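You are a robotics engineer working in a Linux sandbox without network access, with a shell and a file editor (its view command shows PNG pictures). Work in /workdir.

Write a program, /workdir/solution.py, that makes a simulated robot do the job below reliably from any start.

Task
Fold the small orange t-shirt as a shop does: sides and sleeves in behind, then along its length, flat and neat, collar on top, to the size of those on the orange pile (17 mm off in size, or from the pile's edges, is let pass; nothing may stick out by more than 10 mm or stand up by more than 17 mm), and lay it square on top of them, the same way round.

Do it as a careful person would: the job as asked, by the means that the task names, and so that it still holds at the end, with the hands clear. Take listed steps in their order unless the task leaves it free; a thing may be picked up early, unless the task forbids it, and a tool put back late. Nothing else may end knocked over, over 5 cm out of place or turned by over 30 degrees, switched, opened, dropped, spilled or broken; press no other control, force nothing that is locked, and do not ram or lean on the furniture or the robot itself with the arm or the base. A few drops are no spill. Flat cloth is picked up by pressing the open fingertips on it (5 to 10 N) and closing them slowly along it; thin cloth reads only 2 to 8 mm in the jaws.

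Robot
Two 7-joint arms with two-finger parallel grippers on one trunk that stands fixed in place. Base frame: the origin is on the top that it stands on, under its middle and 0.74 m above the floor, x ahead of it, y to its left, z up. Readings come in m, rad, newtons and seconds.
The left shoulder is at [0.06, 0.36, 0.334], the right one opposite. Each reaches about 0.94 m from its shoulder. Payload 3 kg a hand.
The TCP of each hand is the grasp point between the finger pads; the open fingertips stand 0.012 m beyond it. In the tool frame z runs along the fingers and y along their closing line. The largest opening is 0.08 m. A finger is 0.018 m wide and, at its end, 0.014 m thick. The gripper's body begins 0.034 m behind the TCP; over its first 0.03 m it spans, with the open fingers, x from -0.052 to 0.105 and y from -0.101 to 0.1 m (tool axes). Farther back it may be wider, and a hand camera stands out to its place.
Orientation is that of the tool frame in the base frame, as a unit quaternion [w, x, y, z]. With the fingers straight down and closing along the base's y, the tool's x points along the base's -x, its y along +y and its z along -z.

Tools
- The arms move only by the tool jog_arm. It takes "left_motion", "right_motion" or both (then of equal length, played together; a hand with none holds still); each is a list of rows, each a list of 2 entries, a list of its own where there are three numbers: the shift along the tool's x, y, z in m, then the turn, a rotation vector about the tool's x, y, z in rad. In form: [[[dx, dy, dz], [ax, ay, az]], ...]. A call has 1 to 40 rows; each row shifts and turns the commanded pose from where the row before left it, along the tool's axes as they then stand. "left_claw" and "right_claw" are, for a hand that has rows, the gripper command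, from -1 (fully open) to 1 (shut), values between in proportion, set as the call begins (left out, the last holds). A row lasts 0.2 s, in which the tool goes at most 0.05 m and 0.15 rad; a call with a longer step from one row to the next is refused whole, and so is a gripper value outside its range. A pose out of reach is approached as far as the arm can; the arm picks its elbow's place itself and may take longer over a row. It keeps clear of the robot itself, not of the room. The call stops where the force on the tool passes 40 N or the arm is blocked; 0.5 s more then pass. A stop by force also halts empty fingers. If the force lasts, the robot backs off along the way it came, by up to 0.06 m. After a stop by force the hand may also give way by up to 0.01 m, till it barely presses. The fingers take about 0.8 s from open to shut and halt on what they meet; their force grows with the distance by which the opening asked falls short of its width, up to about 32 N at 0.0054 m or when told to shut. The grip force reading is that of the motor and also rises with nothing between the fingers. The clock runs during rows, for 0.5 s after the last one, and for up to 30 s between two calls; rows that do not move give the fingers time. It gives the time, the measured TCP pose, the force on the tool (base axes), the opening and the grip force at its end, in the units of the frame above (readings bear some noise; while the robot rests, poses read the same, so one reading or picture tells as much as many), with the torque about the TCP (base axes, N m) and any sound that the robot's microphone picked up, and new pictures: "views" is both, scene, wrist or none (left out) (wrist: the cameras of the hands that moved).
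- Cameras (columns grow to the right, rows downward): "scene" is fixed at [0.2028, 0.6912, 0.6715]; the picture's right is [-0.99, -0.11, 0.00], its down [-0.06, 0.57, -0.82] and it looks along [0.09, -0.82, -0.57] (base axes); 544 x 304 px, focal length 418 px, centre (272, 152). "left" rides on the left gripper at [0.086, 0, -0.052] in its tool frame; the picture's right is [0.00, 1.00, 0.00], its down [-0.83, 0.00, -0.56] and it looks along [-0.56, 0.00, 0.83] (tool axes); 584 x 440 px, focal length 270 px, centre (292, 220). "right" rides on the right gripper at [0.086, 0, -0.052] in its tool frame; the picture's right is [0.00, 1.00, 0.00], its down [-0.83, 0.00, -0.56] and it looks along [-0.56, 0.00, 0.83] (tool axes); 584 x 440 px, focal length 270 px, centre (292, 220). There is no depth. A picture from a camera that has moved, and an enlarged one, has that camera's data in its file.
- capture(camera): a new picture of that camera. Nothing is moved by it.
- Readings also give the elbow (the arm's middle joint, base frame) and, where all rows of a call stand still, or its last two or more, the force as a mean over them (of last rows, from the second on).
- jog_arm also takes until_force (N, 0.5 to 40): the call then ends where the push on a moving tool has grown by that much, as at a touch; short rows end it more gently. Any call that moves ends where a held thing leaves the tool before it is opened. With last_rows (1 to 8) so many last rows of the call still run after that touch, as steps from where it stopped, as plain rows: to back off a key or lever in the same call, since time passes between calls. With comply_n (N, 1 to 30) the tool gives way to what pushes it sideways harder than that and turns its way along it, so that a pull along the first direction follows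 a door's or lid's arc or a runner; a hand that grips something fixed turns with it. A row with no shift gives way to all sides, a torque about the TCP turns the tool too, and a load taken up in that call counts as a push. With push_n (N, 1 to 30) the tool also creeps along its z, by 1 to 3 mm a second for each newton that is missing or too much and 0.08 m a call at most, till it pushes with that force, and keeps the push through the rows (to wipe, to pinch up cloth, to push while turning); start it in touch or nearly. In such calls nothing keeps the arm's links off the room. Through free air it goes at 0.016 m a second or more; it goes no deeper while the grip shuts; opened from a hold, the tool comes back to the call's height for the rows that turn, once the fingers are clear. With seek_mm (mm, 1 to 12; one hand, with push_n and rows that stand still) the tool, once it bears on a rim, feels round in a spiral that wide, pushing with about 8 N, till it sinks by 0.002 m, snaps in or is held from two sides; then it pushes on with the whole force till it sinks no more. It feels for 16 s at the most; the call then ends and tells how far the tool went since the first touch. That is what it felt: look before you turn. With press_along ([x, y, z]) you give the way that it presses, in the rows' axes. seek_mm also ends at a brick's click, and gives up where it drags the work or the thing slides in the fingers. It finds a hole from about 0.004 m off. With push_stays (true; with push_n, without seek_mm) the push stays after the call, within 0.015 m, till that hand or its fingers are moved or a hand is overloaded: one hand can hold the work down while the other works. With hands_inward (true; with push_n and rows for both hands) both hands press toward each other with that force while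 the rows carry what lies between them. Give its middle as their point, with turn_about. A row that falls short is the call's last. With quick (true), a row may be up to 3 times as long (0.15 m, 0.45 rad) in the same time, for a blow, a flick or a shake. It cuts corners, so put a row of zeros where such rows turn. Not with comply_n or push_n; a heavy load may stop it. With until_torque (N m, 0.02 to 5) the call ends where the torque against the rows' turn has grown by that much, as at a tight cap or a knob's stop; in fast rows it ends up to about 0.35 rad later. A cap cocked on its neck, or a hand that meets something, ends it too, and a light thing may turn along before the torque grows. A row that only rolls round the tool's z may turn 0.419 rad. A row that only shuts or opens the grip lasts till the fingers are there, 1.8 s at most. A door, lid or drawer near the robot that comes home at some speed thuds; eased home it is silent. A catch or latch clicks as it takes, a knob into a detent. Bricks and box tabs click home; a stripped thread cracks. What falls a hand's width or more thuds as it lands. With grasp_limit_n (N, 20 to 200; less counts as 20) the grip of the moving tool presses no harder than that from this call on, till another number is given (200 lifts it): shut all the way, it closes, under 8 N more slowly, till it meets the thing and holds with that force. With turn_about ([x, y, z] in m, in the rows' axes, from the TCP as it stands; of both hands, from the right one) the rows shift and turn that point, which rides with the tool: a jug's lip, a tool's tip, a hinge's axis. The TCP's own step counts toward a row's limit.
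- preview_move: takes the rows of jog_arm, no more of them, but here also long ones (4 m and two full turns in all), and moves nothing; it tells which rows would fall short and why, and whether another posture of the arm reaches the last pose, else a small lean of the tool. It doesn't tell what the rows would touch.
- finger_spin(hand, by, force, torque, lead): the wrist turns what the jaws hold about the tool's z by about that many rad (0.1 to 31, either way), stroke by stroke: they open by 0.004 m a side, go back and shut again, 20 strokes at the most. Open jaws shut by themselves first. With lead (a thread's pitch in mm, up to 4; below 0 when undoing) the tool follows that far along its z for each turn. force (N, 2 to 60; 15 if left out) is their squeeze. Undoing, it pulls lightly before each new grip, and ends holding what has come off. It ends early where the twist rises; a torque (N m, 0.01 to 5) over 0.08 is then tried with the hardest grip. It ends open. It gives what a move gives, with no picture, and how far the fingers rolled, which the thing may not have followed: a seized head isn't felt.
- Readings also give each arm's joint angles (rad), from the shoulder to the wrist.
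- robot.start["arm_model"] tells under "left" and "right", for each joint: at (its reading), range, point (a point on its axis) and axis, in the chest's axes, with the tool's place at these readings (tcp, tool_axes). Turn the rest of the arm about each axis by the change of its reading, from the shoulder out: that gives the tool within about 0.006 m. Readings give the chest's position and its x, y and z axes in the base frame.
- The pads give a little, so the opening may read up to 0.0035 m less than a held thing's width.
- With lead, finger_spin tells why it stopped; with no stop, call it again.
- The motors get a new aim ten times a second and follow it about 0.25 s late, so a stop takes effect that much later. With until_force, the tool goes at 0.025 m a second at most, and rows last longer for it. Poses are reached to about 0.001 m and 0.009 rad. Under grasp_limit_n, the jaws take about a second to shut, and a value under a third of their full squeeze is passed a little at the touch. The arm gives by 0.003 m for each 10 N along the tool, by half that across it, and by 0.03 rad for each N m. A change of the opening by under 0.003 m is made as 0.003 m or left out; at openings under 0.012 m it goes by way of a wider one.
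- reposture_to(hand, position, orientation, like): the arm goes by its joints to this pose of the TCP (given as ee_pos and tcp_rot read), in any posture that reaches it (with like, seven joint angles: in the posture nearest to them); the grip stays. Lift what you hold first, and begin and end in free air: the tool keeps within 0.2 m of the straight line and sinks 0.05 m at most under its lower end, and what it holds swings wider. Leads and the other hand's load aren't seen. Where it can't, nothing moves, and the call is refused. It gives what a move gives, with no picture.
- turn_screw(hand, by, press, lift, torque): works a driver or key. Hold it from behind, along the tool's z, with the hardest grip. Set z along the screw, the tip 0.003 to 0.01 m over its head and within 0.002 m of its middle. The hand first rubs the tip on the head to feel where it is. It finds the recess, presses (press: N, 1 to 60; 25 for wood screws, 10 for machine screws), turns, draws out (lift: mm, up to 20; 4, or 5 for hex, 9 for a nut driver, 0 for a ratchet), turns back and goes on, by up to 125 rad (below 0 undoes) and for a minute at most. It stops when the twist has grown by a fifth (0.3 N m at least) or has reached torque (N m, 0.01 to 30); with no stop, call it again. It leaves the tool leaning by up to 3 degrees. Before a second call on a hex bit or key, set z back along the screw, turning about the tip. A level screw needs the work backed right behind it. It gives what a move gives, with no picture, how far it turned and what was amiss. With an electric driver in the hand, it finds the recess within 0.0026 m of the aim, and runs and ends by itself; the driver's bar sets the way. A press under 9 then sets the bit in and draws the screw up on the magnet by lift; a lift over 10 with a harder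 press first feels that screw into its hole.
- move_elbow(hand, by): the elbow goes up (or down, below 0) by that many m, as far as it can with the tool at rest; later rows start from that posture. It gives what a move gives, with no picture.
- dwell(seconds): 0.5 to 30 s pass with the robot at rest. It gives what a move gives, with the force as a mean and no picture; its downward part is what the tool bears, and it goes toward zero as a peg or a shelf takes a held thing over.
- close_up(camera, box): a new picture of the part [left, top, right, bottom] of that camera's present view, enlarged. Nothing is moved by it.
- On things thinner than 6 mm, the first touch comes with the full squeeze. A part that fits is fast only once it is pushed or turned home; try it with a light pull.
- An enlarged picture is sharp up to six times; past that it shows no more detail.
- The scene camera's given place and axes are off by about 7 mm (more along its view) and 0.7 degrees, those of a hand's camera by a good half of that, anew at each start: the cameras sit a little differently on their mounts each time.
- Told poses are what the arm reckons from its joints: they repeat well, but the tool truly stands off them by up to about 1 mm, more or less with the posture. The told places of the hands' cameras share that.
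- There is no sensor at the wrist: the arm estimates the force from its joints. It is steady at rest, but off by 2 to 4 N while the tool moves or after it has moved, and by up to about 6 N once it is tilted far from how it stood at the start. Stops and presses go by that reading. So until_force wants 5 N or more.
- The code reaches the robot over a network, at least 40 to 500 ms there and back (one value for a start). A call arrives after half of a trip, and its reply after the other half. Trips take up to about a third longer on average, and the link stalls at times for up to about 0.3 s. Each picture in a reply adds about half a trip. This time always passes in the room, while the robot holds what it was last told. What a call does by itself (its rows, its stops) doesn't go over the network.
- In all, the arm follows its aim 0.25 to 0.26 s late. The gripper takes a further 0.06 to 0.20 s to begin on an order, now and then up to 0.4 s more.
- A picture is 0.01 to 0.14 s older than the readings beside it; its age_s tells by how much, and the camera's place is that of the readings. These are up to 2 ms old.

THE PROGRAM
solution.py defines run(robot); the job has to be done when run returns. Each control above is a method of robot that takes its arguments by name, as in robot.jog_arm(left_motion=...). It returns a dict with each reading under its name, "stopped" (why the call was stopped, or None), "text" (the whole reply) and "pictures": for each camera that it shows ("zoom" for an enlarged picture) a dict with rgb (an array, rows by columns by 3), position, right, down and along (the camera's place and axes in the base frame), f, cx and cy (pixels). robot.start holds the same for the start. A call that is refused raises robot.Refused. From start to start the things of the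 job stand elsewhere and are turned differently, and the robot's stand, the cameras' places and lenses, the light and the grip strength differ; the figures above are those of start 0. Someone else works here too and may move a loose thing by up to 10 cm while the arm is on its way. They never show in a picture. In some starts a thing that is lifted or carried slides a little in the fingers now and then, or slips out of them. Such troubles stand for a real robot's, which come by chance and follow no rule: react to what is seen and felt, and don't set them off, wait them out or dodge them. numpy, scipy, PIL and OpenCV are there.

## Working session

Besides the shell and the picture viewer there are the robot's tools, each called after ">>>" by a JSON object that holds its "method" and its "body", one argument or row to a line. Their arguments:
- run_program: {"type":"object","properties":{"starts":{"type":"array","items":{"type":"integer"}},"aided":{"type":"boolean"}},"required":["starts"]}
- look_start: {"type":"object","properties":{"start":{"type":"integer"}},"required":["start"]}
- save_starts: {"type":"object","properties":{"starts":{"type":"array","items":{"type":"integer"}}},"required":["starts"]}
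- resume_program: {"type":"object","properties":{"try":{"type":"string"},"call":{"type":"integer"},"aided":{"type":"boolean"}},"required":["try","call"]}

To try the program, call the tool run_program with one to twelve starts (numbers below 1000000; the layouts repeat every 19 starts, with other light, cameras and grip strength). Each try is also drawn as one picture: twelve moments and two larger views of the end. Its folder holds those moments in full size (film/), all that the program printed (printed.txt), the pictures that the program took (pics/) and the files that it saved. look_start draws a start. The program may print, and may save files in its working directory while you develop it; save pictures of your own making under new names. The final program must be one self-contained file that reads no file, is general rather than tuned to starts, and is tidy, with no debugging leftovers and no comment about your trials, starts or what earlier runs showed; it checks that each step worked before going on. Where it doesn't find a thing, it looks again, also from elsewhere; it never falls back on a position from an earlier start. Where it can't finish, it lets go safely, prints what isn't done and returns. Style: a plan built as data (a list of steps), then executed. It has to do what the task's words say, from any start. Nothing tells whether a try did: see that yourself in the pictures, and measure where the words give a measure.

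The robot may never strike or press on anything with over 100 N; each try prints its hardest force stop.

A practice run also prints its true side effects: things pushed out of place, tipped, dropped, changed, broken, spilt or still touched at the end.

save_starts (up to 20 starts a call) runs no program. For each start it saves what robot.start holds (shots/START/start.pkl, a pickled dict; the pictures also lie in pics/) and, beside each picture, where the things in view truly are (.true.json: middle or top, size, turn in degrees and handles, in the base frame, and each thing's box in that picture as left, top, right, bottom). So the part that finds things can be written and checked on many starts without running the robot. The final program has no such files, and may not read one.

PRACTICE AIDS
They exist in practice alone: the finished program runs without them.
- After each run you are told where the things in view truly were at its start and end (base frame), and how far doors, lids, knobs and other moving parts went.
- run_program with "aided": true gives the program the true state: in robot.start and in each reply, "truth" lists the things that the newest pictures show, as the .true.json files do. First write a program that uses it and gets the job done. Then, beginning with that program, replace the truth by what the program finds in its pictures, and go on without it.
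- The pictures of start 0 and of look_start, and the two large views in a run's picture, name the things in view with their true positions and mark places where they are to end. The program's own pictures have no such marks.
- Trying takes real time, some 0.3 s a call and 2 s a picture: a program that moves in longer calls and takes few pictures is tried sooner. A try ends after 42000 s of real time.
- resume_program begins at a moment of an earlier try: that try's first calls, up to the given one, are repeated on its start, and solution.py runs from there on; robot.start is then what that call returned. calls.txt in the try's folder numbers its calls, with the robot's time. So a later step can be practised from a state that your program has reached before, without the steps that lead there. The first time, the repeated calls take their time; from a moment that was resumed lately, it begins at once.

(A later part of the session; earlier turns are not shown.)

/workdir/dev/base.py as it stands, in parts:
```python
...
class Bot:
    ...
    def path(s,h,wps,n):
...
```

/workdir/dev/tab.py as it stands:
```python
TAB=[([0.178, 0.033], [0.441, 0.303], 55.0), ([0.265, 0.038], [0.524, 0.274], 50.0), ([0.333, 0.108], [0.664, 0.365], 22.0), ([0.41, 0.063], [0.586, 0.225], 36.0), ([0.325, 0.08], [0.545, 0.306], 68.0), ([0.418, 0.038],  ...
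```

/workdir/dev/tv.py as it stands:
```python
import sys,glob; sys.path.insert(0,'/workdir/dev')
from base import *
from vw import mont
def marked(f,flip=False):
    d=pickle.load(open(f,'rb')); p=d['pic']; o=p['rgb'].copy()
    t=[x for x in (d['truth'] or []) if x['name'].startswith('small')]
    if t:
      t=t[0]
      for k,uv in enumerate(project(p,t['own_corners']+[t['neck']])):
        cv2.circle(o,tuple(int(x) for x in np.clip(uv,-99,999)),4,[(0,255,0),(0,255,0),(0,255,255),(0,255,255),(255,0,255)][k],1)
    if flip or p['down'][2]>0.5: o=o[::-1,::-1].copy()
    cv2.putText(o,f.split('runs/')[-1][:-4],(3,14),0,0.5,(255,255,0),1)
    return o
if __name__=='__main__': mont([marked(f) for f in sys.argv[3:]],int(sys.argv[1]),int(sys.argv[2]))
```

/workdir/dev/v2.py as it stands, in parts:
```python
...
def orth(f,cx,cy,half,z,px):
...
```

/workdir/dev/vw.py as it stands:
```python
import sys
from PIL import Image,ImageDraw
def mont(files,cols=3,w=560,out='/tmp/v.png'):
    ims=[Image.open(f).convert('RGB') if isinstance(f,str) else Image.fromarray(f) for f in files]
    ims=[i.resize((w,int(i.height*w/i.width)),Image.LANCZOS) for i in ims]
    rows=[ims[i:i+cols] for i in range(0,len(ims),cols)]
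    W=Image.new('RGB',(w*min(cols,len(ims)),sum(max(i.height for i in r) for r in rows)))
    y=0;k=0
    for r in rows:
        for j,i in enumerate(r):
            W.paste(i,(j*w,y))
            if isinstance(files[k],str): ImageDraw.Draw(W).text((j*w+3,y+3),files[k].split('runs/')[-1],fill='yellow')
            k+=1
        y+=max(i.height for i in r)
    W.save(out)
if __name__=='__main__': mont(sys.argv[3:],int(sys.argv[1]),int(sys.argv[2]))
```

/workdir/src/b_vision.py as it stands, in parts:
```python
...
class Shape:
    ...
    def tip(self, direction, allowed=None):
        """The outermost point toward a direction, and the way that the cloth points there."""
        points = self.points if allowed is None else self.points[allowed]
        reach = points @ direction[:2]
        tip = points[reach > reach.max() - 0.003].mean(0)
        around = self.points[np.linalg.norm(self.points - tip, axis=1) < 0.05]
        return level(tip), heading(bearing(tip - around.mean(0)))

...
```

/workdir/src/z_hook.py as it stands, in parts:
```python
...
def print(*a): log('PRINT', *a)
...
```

View /tmp/v.png

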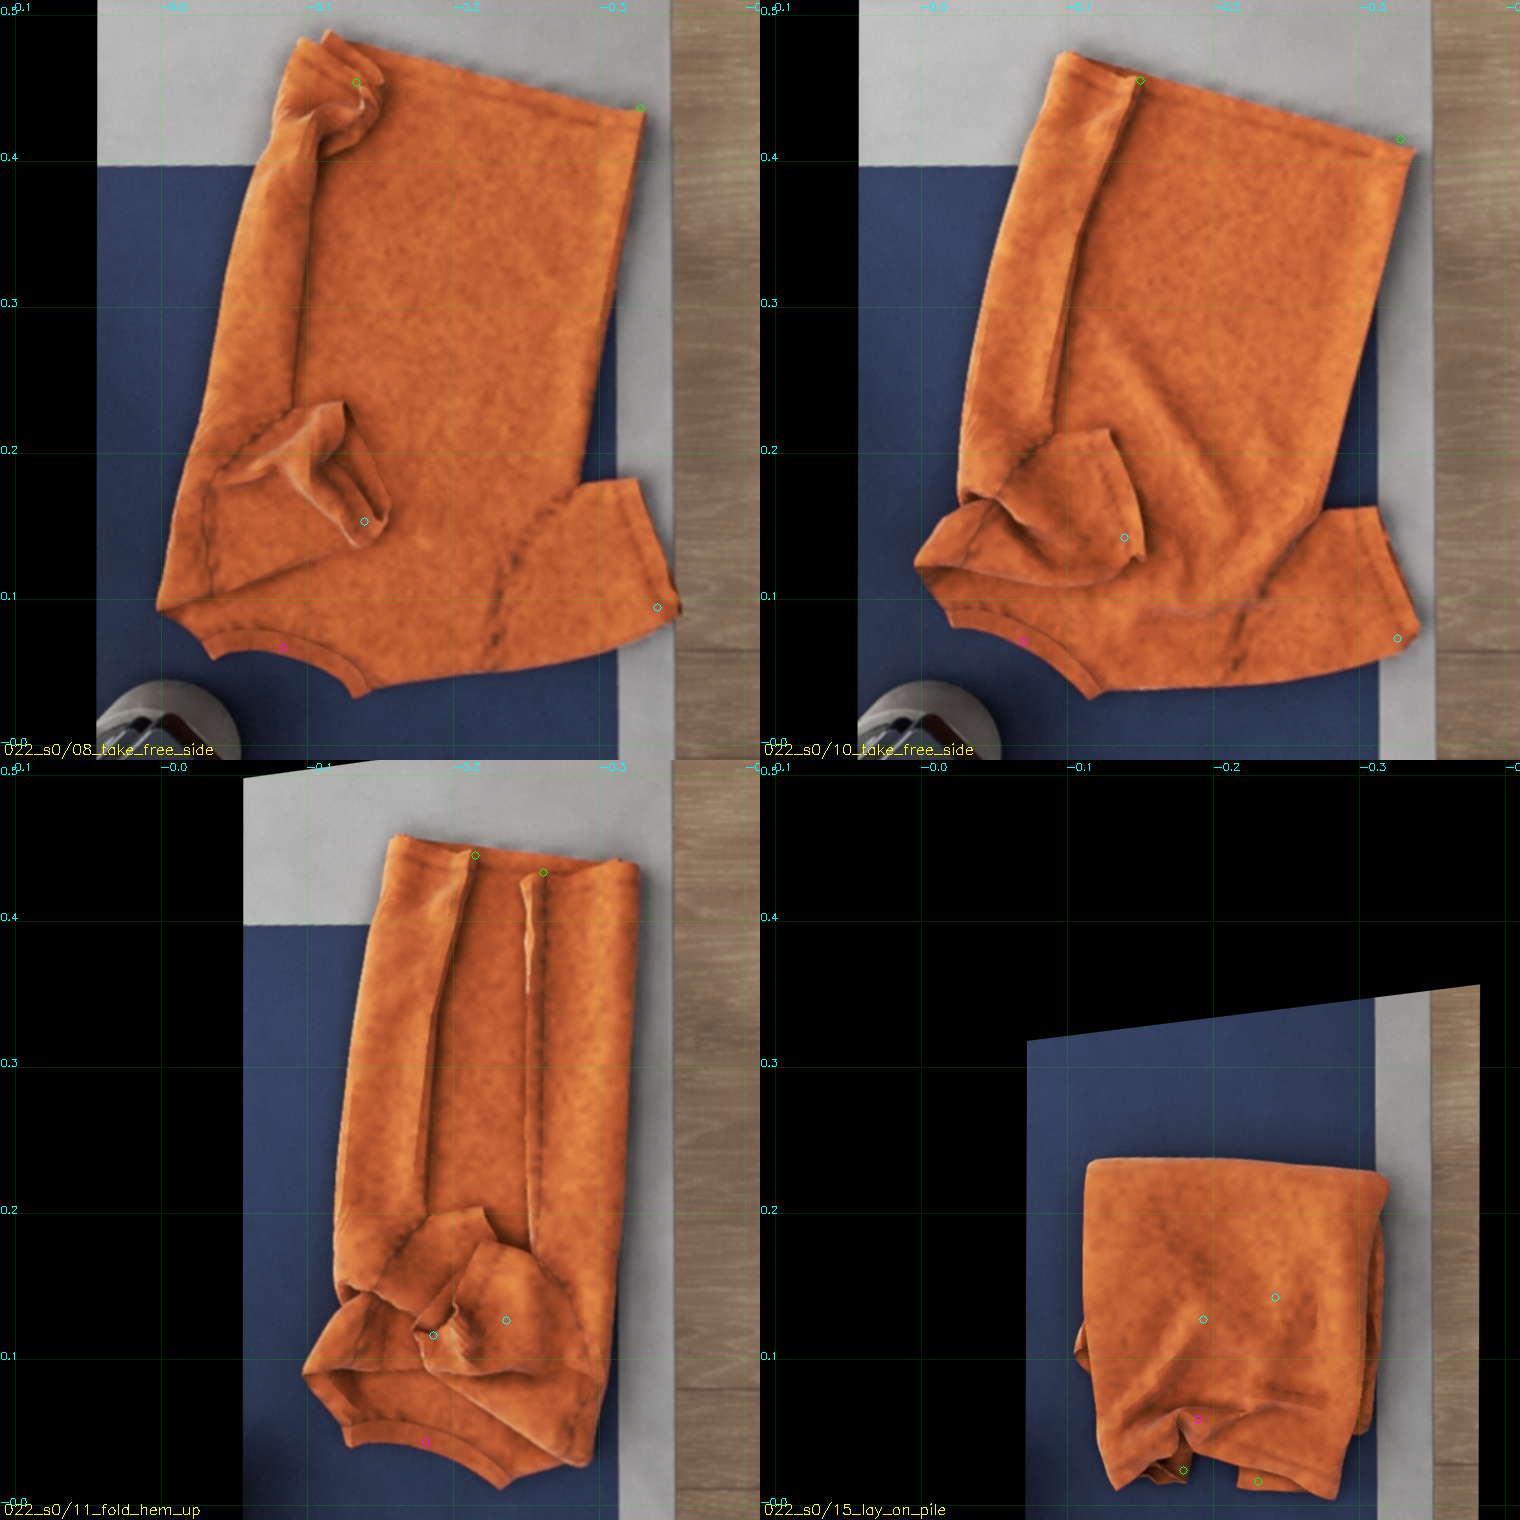

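```bash
cd /workdir; ls runs/009_start5/*.pkl runs/011_start5/*.pkl runs/013_start5/*.pkl runs/014_start5/*.pkl runs/015_start5/*.pkl runs/016_start5/*.pkl runs/019_start5/*.pkl runs/020_start5/*.pkl 2>/dev/null | tr '\n' ' '; python3 dev/tv.py 3 520 $(ls runs/01[13456]_start5/top*.pkl runs/019_start5/top*.pkl runs/020_start5/top*.pkl)
```

```text
runs/009_start5/s.pkl runs/011_start5/top.pkl runs/013_start5/hang.pkl runs/013_start5/l1.pkl runs/013_start5/l2.pkl runs/013_start5/pl.pkl runs/013_start5/pr.pkl runs/013_start5/top.pkl runs/014_start5/hang.pkl runs/014_start5/l1.pkl runs/014_start5/l2.pkl runs/014_start5/pl.pkl runs/014_start5/pr.pkl runs/014_start5/top.pkl runs/015_start5/f1l.pkl runs/015_start5/f1r.pkl runs/015_start5/f2l.pkl runs/015_start5/f2r.pkl runs/015_start5/top1.pkl runs/015_start5/top2.pkl runs/016_start5/s1.pkl runs/016_start5/top1.pkl runs/019_start5/end.pkl runs/019_start5/hang1.pkl runs/019_start5/hang2.pkl runs/019_start5/lay1.pkl runs/019_start5/lay2.pkl runs/019_start5/m1.pkl runs/019_start5/m2.pkl runs/019_start5/pin.pkl runs/019_start5/s2.pkl runs/019_start5/s3.pkl runs/019_start5/top1.pkl runs/019_start5/top2.pkl runs/020_start5/a0.pkl runs/020_start5/a1.pkl runs/020_start5/a2.pkl runs/020_start5/b0.pkl runs/020_start5/b1.pkl runs/020_start5/b2.pkl runs/020_start5/b3.pkl runs/020_start5/b4.pkl runs/020_start5/top1.pkl 
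```

View /tmp/v.png

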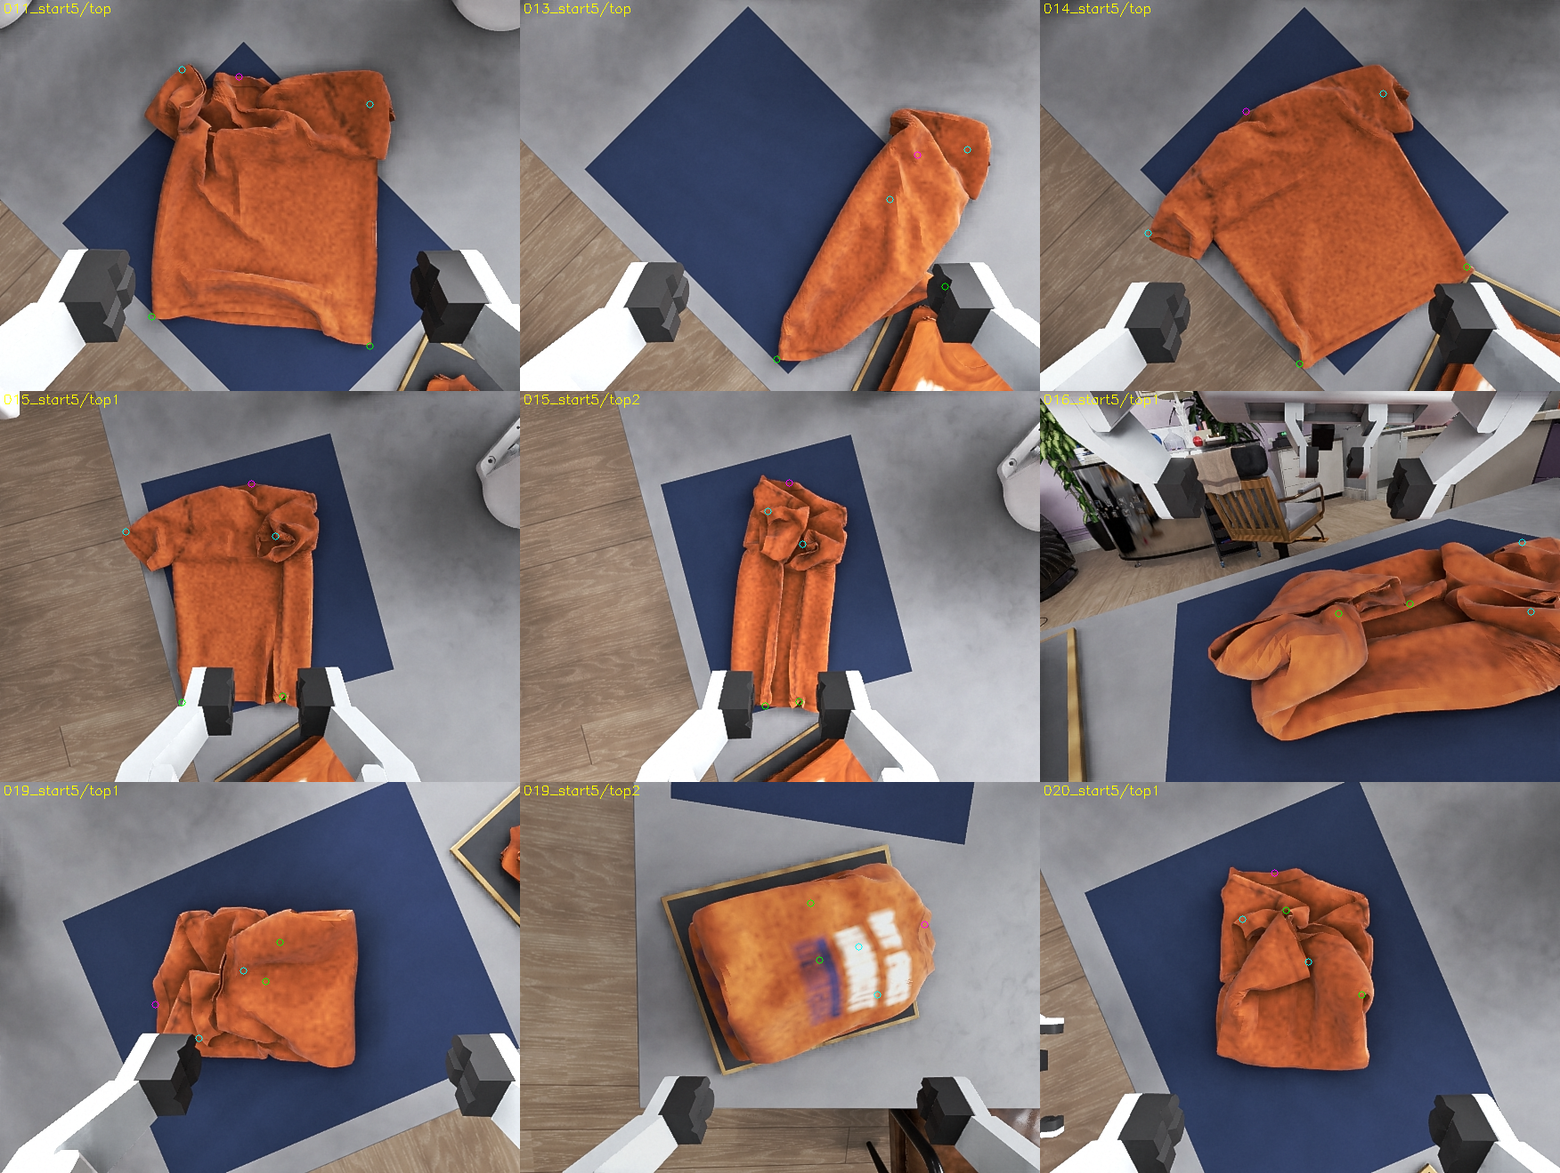

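```bash
cd /workdir; python3 dev/v2.py 3 540 o 0.27 -0.19 0.27 0.004 runs/022_start2/{10,15}*.pkl runs/022_start3/{09,14}*.pkl runs/022_start15/{06,07}*.pkl
```

```text
(no output)
```

View /tmp/v.png

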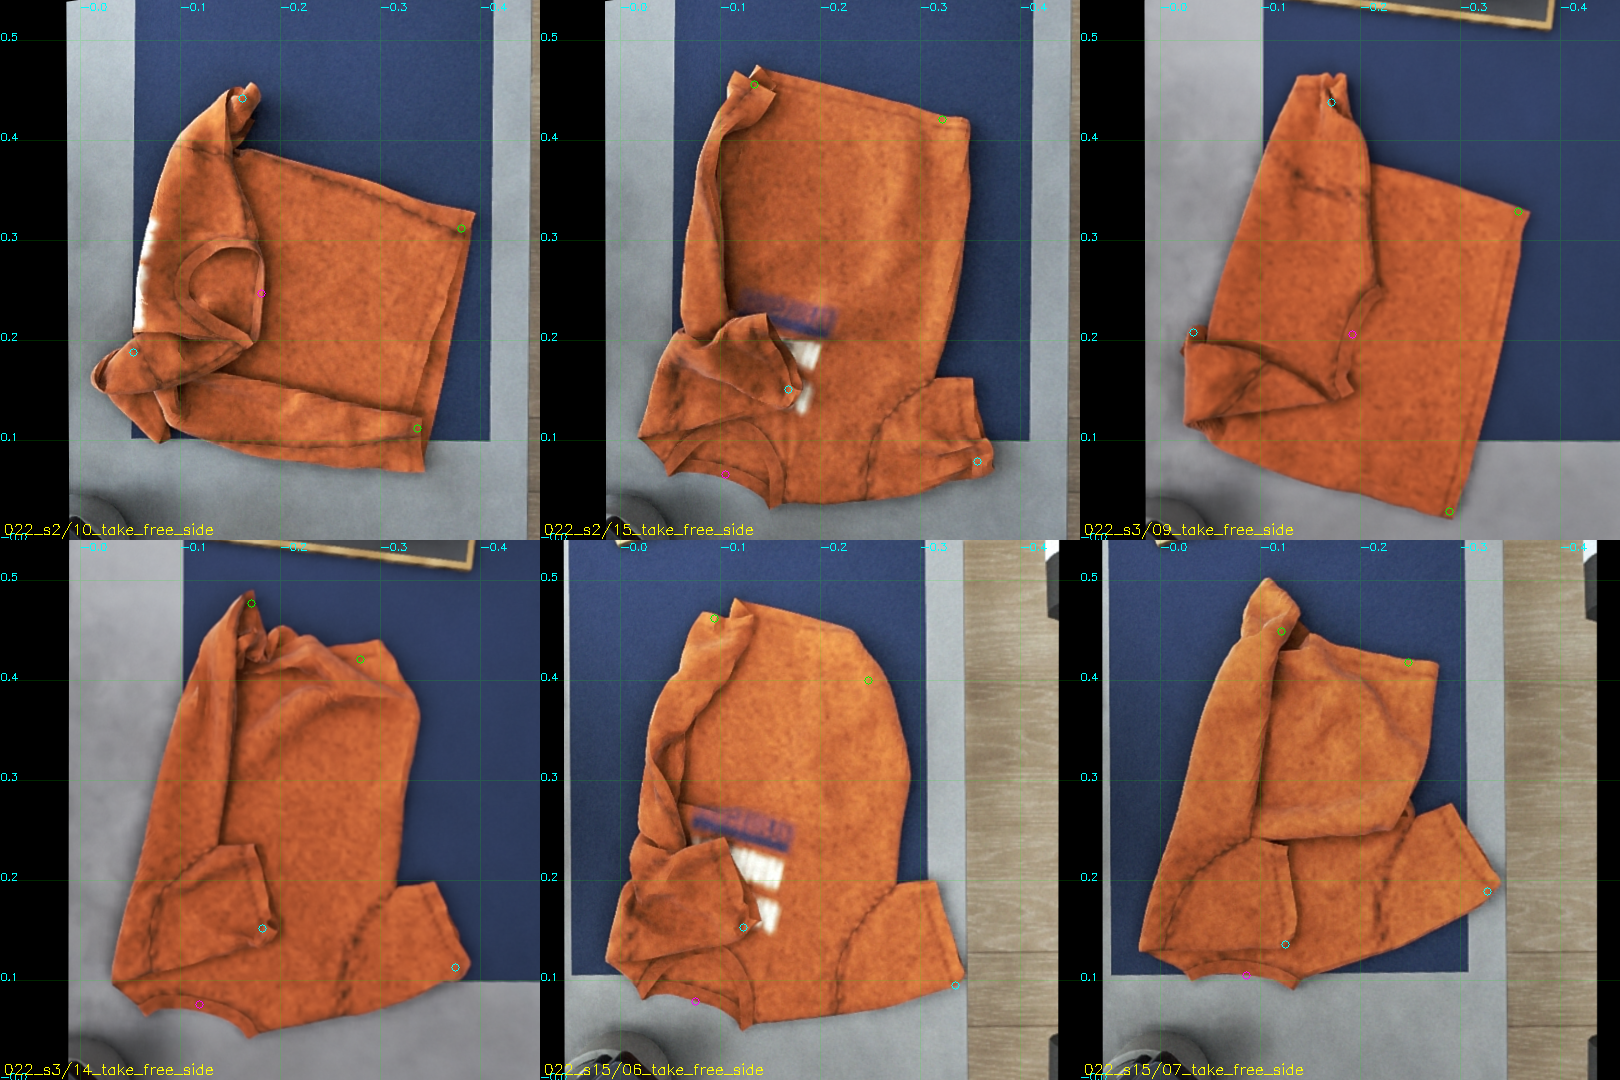

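```bash
cd /workdir; python3 - <<'E'
import sys; sys.path.insert(0,'dev')
from v2 import *
from tab import TAB
ims=[]
for k,n in ((0,2),(2,2),(3,2),(5,2),(5,3),(18,2)):
    c=np.array(TAB[k][0]); c=((c[0]+c[1])/2**.5,(c[1]-c[0])/2**.5)
    ims.append(orth(f'runs/022_start{k}/0{n}_pick_up.pkl',c[0],c[1],0.16,0.004,520))
mont(ims,3,520)
E
grep -m2 -A2 "pinch" runs/022_start{3,5,18}/log.txt | cut -c1-250
```

```text
runs/022_start3/log.txt:   pinch {'r': (array([ 0.261, -0.336,  0.003]), -41)}
runs/022_start3/log.txt-   touch 11 ('r', array([ 0.264, -0.336,  0.021]), 0.0, [-1.0, 2.9, 5.3]) gap 0.548
runs/022_start3/log.txt-PRINT Could not pick the shirt up: no cloth in the right hand.
--
runs/022_start3/log.txt:   pinch {'r': (array([ 0.277, -0.314,  0.003]), -41)}
runs/022_start3/log.txt-   touch 20 ('r', array([ 0.279, -0.314,  0.024]), 0.0021, [1.7, 0.7, 5.0]) gap 0.521
runs/022_start3/log.txt-STEP make_room call 21 t=40 real 211 ('r', 0.0018)
--
runs/022_start5/log.txt:   pinch {'r': (array([ 0.207, -0.283,  0.003]), 96)}
runs/022_start5/log.txt-   touch 11 ('r', array([ 0.209, -0.283,  0.022]), 0.0, [1.0, 1.5, 6.3]) gap 0.548
runs/022_start5/log.txt-PRINT Could not pick the shirt up: no cloth in the right hand.
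--
runs/022_start5/log.txt:   pinch {'r': (array([ 0.356, -0.165,  0.003]), 5)}
runs/022_start5/log.txt-   touch 20 ('r', array([ 0.356, -0.165,  0.018]), 0.0033, [0.8, -0.6, 6.6]) gap 0.360
runs/022_start5/log.txt-STEP make_room call 21 t=41 real 219 ('r', 0.0033)
--
runs/022_start18/log.txt:   pinch {'r': (array([ 0.143, -0.101,  0.003]), -26)}
runs/022_start18/log.txt-   touch 11 ('r', array([ 0.143, -0.102,  0.023]), 0.0026, [0.1, -3.2, 5.3]) gap 0.511
runs/022_start18/log.txt-STEP make_room call 12 t=22 real 103 ('r', 0.0023)
--
runs/022_start18/log.txt:   pinch {'l': (array([ 0.341, -0.18 ,  0.   ]), -68)}
runs/022_start18/log.txt-   touch 35 ('l', array([ 0.341, -0.181,  0.018]), 0.0029, [1.0, -2.7, 6.1]) gap 0.522
runs/022_start18/log.txt-STEP draw_out_left call 35 t=70 real 430 ('l', 0.0029)
```

View /tmp/v.png

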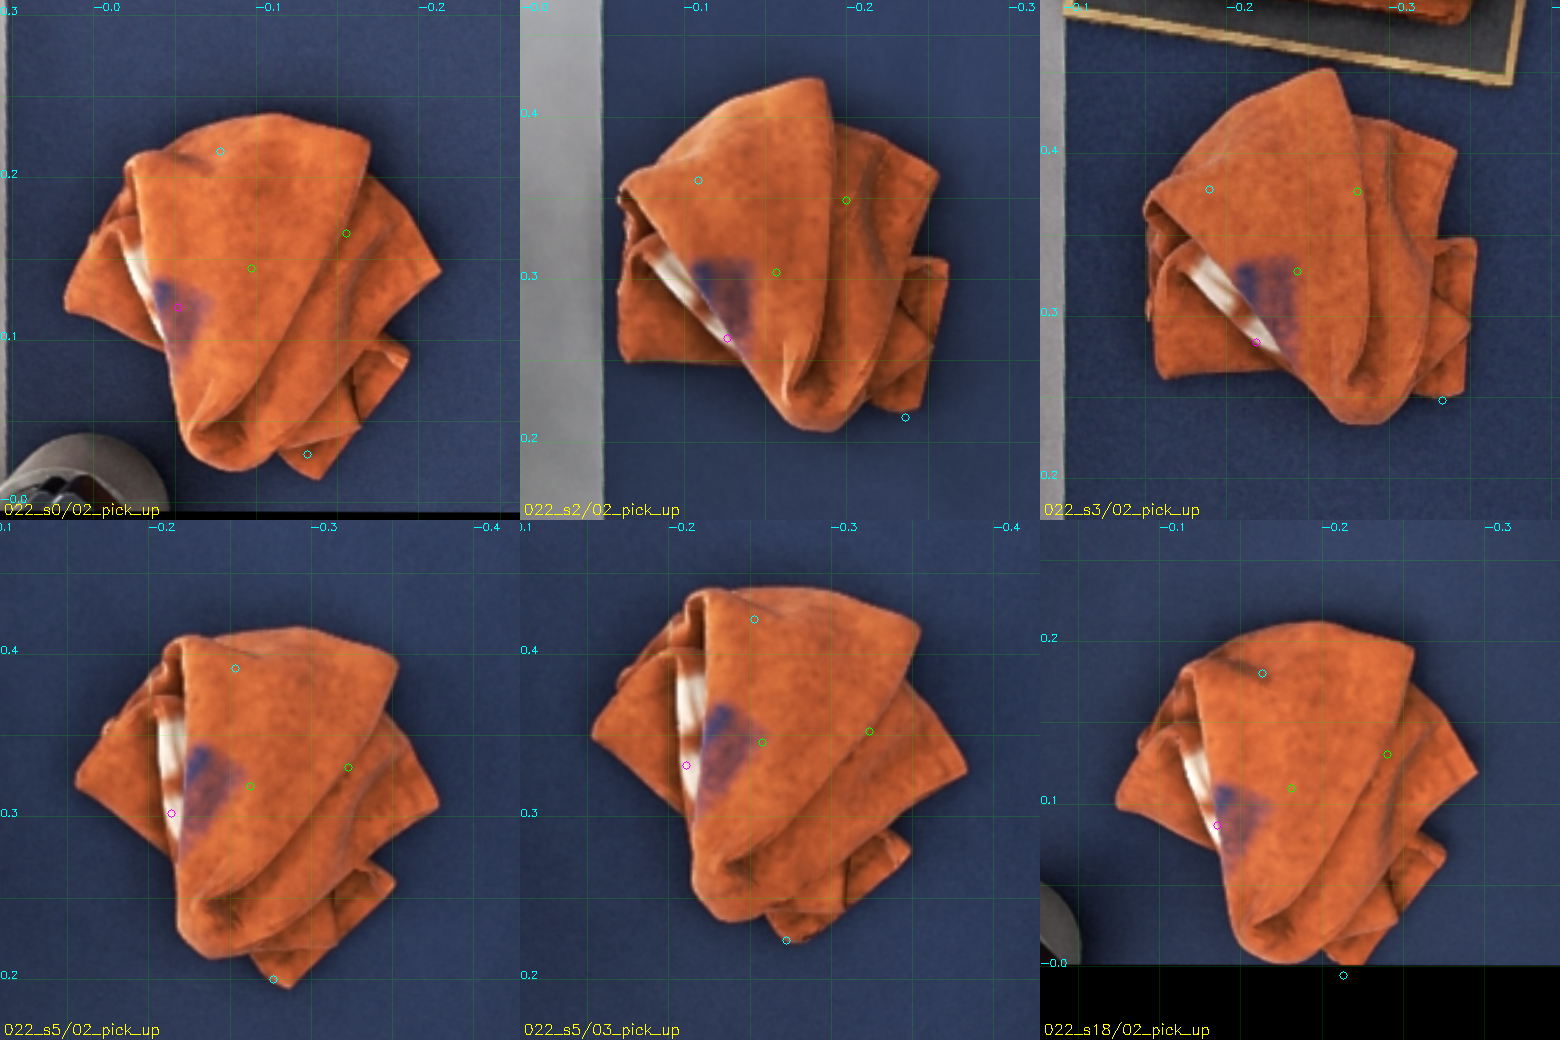

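```bash
cd /workdir; python3 - <<'E'
import json,glob,numpy as np
c=s=2**-.5; AX=np.array([[c,-s,0],[s,c,0],[0,0,1]])
for k in range(19):
    for f in sorted(glob.glob(f'shots/{k}/pics/*.true.json')):
        t=json.load(open(f)); t=t['things'] if isinstance(t,dict) else t
        x=[x for x in t if x['name'].startswith('small')]
        if x:
            P=np.array(x[0]['own_corners'])@AX; tip=P[3]; 
            import sys; sys.path.insert(0,'dev'); from tab import TAB
            m=np.r_[TAB[k][0],0]@AX; b=np.r_[TAB[k][1],0]@AX
            print(k,'mid',m[:2].round(2),'tip',tip[:2].round(3),'dir %.0f'%np.degrees(np.arctan2(*(tip-m)[1::-1])),'Rsh %.2f pole %.2f'%(np.hypot(tip[0]+.212,tip[1]+.297),np.hypot(*tip[:2])),'board',b[:2].round(2),TAB[k][2]+45); break
E
python3 -c "
import json;t=json.load(open('/workdir/shots/0/pics/000_scene.true.json'));print(t)" | cut -c1-1500
```

```text
0 mid [ 0.15 -0.1 ] tip [ 0.03  -0.132] dir -166 Rsh 0.29 pole 0.13 board [ 0.53 -0.1 ] 100.0
1 mid [ 0.21 -0.16] tip [ 0.096 -0.197] dir -163 Rsh 0.32 pole 0.22 board [ 0.56 -0.18] 95.0
2 mid [ 0.31 -0.16] tip [ 0.215 -0.236] dir -141 Rsh 0.43 pole 0.32 board [ 0.73 -0.21] 67.0
3 mid [ 0.33 -0.25] tip [ 0.248 -0.333] dir -135 Rsh 0.46 pole 0.42 board [ 0.57 -0.26] 81.0
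4 mid [ 0.29 -0.17] tip [ 0.165 -0.194] dir -170 Rsh 0.39 pole 0.25 board [ 0.6  -0.17] 113.0
5 mid [ 0.32 -0.27] tip [ 0.199 -0.277] dir -176 Rsh 0.41 pole 0.34 board [ 0.72 -0.3 ] 109.0
6 mid [ 0.21 -0.19] tip [ 0.103 -0.246] dir -151 Rsh 0.32 pole 0.27 board [ 0.58 -0.21] 102.0
7 mid [ 0.31 -0.1 ] tip [ 0.211 -0.176] dir -144 Rsh 0.44 pole 0.28 board [ 0.66 -0.09] 71.0
8 mid [ 0.26 -0.18] tip [ 0.148 -0.233] dir -157 Rsh 0.37 pole 0.28 board [ 0.51 -0.19] 99.0
9 mid [ 0.27 -0.18] tip [ 0.151 -0.183] dir -179 Rsh 0.38 pole 0.24 board [ 0.63 -0.2 ] 118.0
10 mid [ 0.35 -0.31] tip [ 0.246 -0.38 ] dir -146 Rsh 0.47 pole 0.45 board [ 0.59 -0.24] 81.0
11 mid [ 0.37 -0.2 ] tip [ 0.258 -0.245] dir -158 Rsh 0.47 pole 0.36 board [ 0.71 -0.17] 104.0
12 mid [ 0.17 -0.11] tip [ 0.065 -0.173] dir -150 Rsh 0.30 pole 0.18 board [ 0.56 -0.12] 99.0
13 mid [ 0.29 -0.21] tip [ 0.17  -0.226] dir -170 Rsh 0.39 pole 0.28 board [ 0.52 -0.28] 88.0
14 mid [ 0.29 -0.07] tip [ 0.167 -0.098] dir -165 Rsh 0.43 pole 0.19 board [ 0.56 -0.15] 104.0
15 mid [ 0.31 -0.1 ] tip [ 0.198 -0.147] dir -156 Rsh 0.44 pole 0.25 board [ 0.69 -0.09] 110.0
16 mid [ 0.3  -0.25] tip [ 0.202 -0.333] dir -140 Rsh 0.42 pole 0.39 board [ 0.62 -0.28] 89.0
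17 mid [ 0.2  -0.19] tip [ 0.093 -0.248] dir -152 Rsh 0.31 pole 0.26 board [ 0.61 -0.26] 72.0
18 mid [ 0.11 -0.19] tip [-0.006 -0.214] dir -167 Rsh 0.22 pole 0.21 board [ 0.43 -0.16] 101.0
{'time_s': 0.0, 'things': [{'name': 'small orange t-shirt', 'centre': [0.178, 0.033, 0.022], 'corners': [[0.259, -0.044, 0.015], [0.252, 0.094, 0.016], [0.089, 0.099, 0.01], [0.119, -0.082, 0.005]], 'top_z': 0.065, 'own_corners': [[0.227, 0.007, 0.003], [0.171, 0.033, 0.002], [0.208, 0.097, 0.001], [0.114, -0.072, 0.002]], 'lies_open': 0.22, 'neck': [0.122, 0.048, 0.002], 'box': [267, 192, 362, 261]}, {'name': 'folded orange t-shirt', 'centre': [0.448, 0.304, 0.037], 'size': [0.189, 0.229, 0.021], 'yaw': 57.0, 'tilt': 0, 'foot_top_z': [0.027, 0.048], 'box': [89, 260, 218, 304]}, {'name': 'folded orange t-shirt', 'centre': [0.432, 0.303, 0.016], 'size': [0.189, 0.229, 0.021], 'yaw': 54.0, 'tilt': 0, 'foot_top_z': [0.004, 0.028]}, {'name': 'shirt board', 'centre': [0.441, 0.303, 0.003], 'size': [0.23, 0.28, 0.006], 'yaw': 55.0, 'tilt': 0, 'foot_top_z': [0.0, 0.006], 'box': [150, 251, 227, 304]}]}
```

```bash
cd /workdir; python3 dev/tv.py 3 500 runs/019_start5/{pin,hang1,hang2,lay1,lay2,end}.pkl; tail -12 runs/019_start5/log.txt | cut -c1-420
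```

```text
looked t=169.4 l: p[0.4614 0.058  0.3002] F[-0.4 -1.8  1.2] w0.0799 g0.1 r: p[ 0.5003 -0.3001  0.2   ] F[-0.4 -2.1 -1.6] w0.0799 g0.0
{'name': 'small orange t-shirt', 'centre': [0.409, 0.029, 0.018], 'corners': [[0.531, -0.017, 0.025], [0.466, 0.144, 0.025], [0.282, 0.065, 0.017], [0.312, -0.092, 0.02]], 'top_z': 0.068, 'own_corners': [[0.405, 0.081, 0.021], [0.406, 0.034, 0.02], [0.361, -0.053, 0.027], [0.375, 0.033, 0.007]], 'lies_open': 0.28, 'neck': [0.291, -0.045, 0.003]}
  at t=174.1 l: p[0.4909 0.07   0.0204] F[ 0.4 -0.4  2.4] w0.0559 g0.0 r: p[ 0.5003 -0.3002  0.2   ] F[-0.6 -2.1 -1.6] w0.0799 g0.1
  pushed t=175.3 l: p[0.491  0.0702 0.0192] F[ 0.3 -0.6  3.2] w0.0559 g0.0 r: p[ 0.5003 -0.3002  0.2   ] F[-0.5 -1.9 -1.8] w0.0799 g0.1
  shut t=177.6 l: p[0.4909 0.0703 0.0183] F[-0.6 -0.3  5.8] w0.0044 g31.4 r: p[ 0.5003 -0.3002  0.2001] F[-0.3 -1.9 -1.9] w0.0799 g0.1
lifted t=181.7 l: p[0.332  0.0051 0.328 ] F[ 0.7  0.  -0.6] w0.0044 g30.5 r: p[ 0.5003 -0.3001  0.2001] F[-0.6 -2.1 -1.4] w0.0799 g0.1
  off left [-0.039   0.0178  0.041 ] 0.144 ['left hand out of reach, approached as far as the arm can: row 7 (row 7: the arm is stretched; short by 0.006 m and 0.017 rad)']
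laid t=194.6 l: p[0.7826 0.2775 0.124 ] F[ 1.5 -0.8  0. ] w0.0041 g31.0 r: p[ 0.6205 -0.0504  0.1999] F[-1.4 -1.2 -3.4] w0.0799 g0.0
  off left [-0.0364  0.0166 -0.0994] 0.007 ['left hand out of reach, approached as far as the arm can: row 1 (row 1: the arm is stretched; short by 0.031 m and 0.0 rad)']
  off left [ 0.0045 -0.0179 -0.0626] 0.223 ['left hand out of reach, approached as far as the arm can: row 5 (row 5: the arm is stretched; short by 0.03 m and 0.105 rad)']
{'name': 'small orange t-shirt', 'centre': [0.71, 0.309, 0.067], 'corners': [[0.773, 0.196, 0.086], [0.842, 0.343, 0.057], [0.601, 0.412, 0.013], [0.584, 0.285, 0.047]], 'top_z': 0.116, 'own_corners': [[0.677, 0.253, 0.052], [0.711, 0.303, 0.071], [0.682, 0.381, 0.049], [0.671, 0.319, 0.073]], 'lies_open': 0.28, 'neck': [0.581, 0.358, 0.034]}
408.16674613952637
```

View /tmp/v.png

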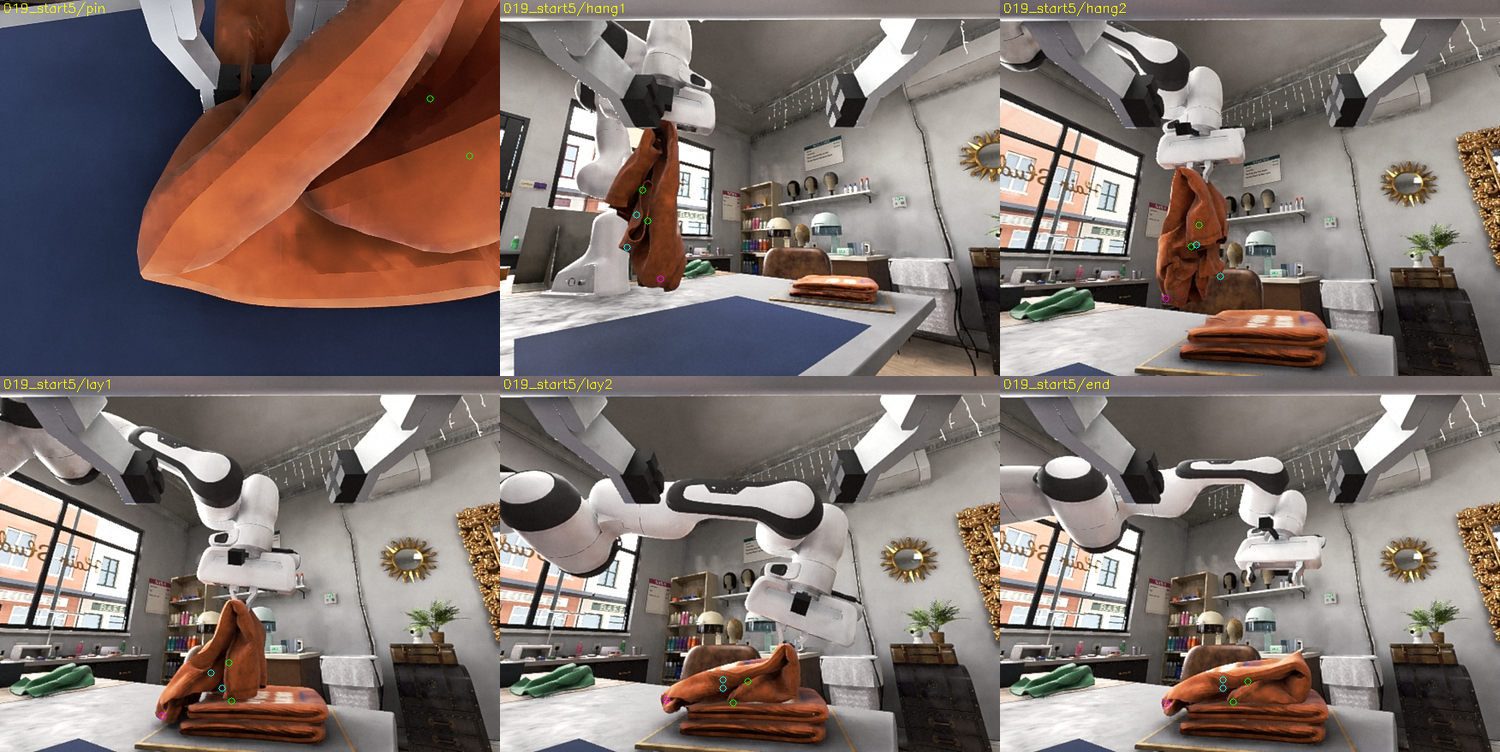

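```bash
cd /workdir; python3 dev/tv.py 4 400 runs/020_start5/{a0,a1,a2,b0,b1,b2,b3,b4}.pkl; cat runs/020_start5/log.txt | cut -c1-160
```

```text
  repost right 3.6 s [ 0.01  0.   -0.01 -0.    0.01  0.01 -0.  ]
  repost left 4.0 s [ 0.02 -0.01 -0.01  0.    0.   -0.   -0.  ]
a0 0.047
press t=153.0 l: p[0.5825 0.0279 0.0161] F[-1.8  0.3 13.6] w0.0799 g0.1 r: p[ 0.5789 -0.1532  0.0898] F[-0.5 -3.5 -1. ] w0.0799 g0.1
a1 0.046
  off left [-0.0012  0.0014 -0.0068] 0.004 []
a2 0.046
  at t=157.7 l: p[0.6396 0.1298 0.0164] F[-0.2  1.1  1.1] w0.0459 g0.1 r: p[ 0.5789 -0.1532  0.0896] F[-0.4 -3.5 -1.1] w0.0799 g0.0
  pushed t=159.0 l: p[0.6393 0.1298 0.0147] F[-0.6  1.2  3.4] w0.0459 g0.0 r: p[ 0.5789 -0.1532  0.0897] F[-0.4 -3.4 -1.1] w0.0799 g0.1
  shut t=161.2 l: p[0.639  0.1296 0.0145] F[-1.9  1.2  6. ] w0.0033 g31.1 r: p[ 0.5789 -0.1532  0.0897] F[-0.3 -3.4 -1.1] w0.0799 g0.1
folded t=165.1 l: p[0.3495 0.0137 0.0468] F[0.8 0.2 2. ] w0.0033 g31.1 r: p[ 0.5788 -0.153   0.0896] F[-0.8 -3.4 -1.1] w0.0799 g0.2
open t=166.8 l: p[0.3496 0.014  0.0471] F[ 0.7 -0.1  1.2] w0.0244 g0.0 r: p[ 0.5789 -0.1532  0.0896] F[-0.7 -3.4 -0.8] w0.0799 g0.1
b0 0.081
  off left [ 0.0011  0.     -0.0069] 0.009 []
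press t=175.7 l: p[0.5036 0.0369 0.0171] F[-1.4 -0.7 14.2] w0.0799 g0.1 r: p[ 0.5789 -0.1532  0.0898] F[-0.6 -3.9 -1.3] w0.0799 g0.0
b1 0.08
  off left [-0.0011  0.001  -0.0063] 0.012 []
b2 0.08
  off left [ 0.0011 -0.0003 -0.0082] 0.016 []
press t=181.7 l: p[0.4774 0.1015 0.0158] F[-0.9  1.6 12.4] w0.0799 g0.0 r: p[ 0.5789 -0.1532  0.0897] F[-0.8 -4.1 -0.9] w0.0799 g0.1
  off left [-0.0005 -0.0014 -0.0045] 0.012 []
b3 0.078
b4 0.078
{'name': 'small orange t-shirt', 'centre': [0.403, 0.026, 0.017], 'corners': [[0.52, -0.026, 0.006], [0.466, 0.139, 0.022], [0.28, 0.059, 0.012], [0.311, -0.091
233.32408499717712
```

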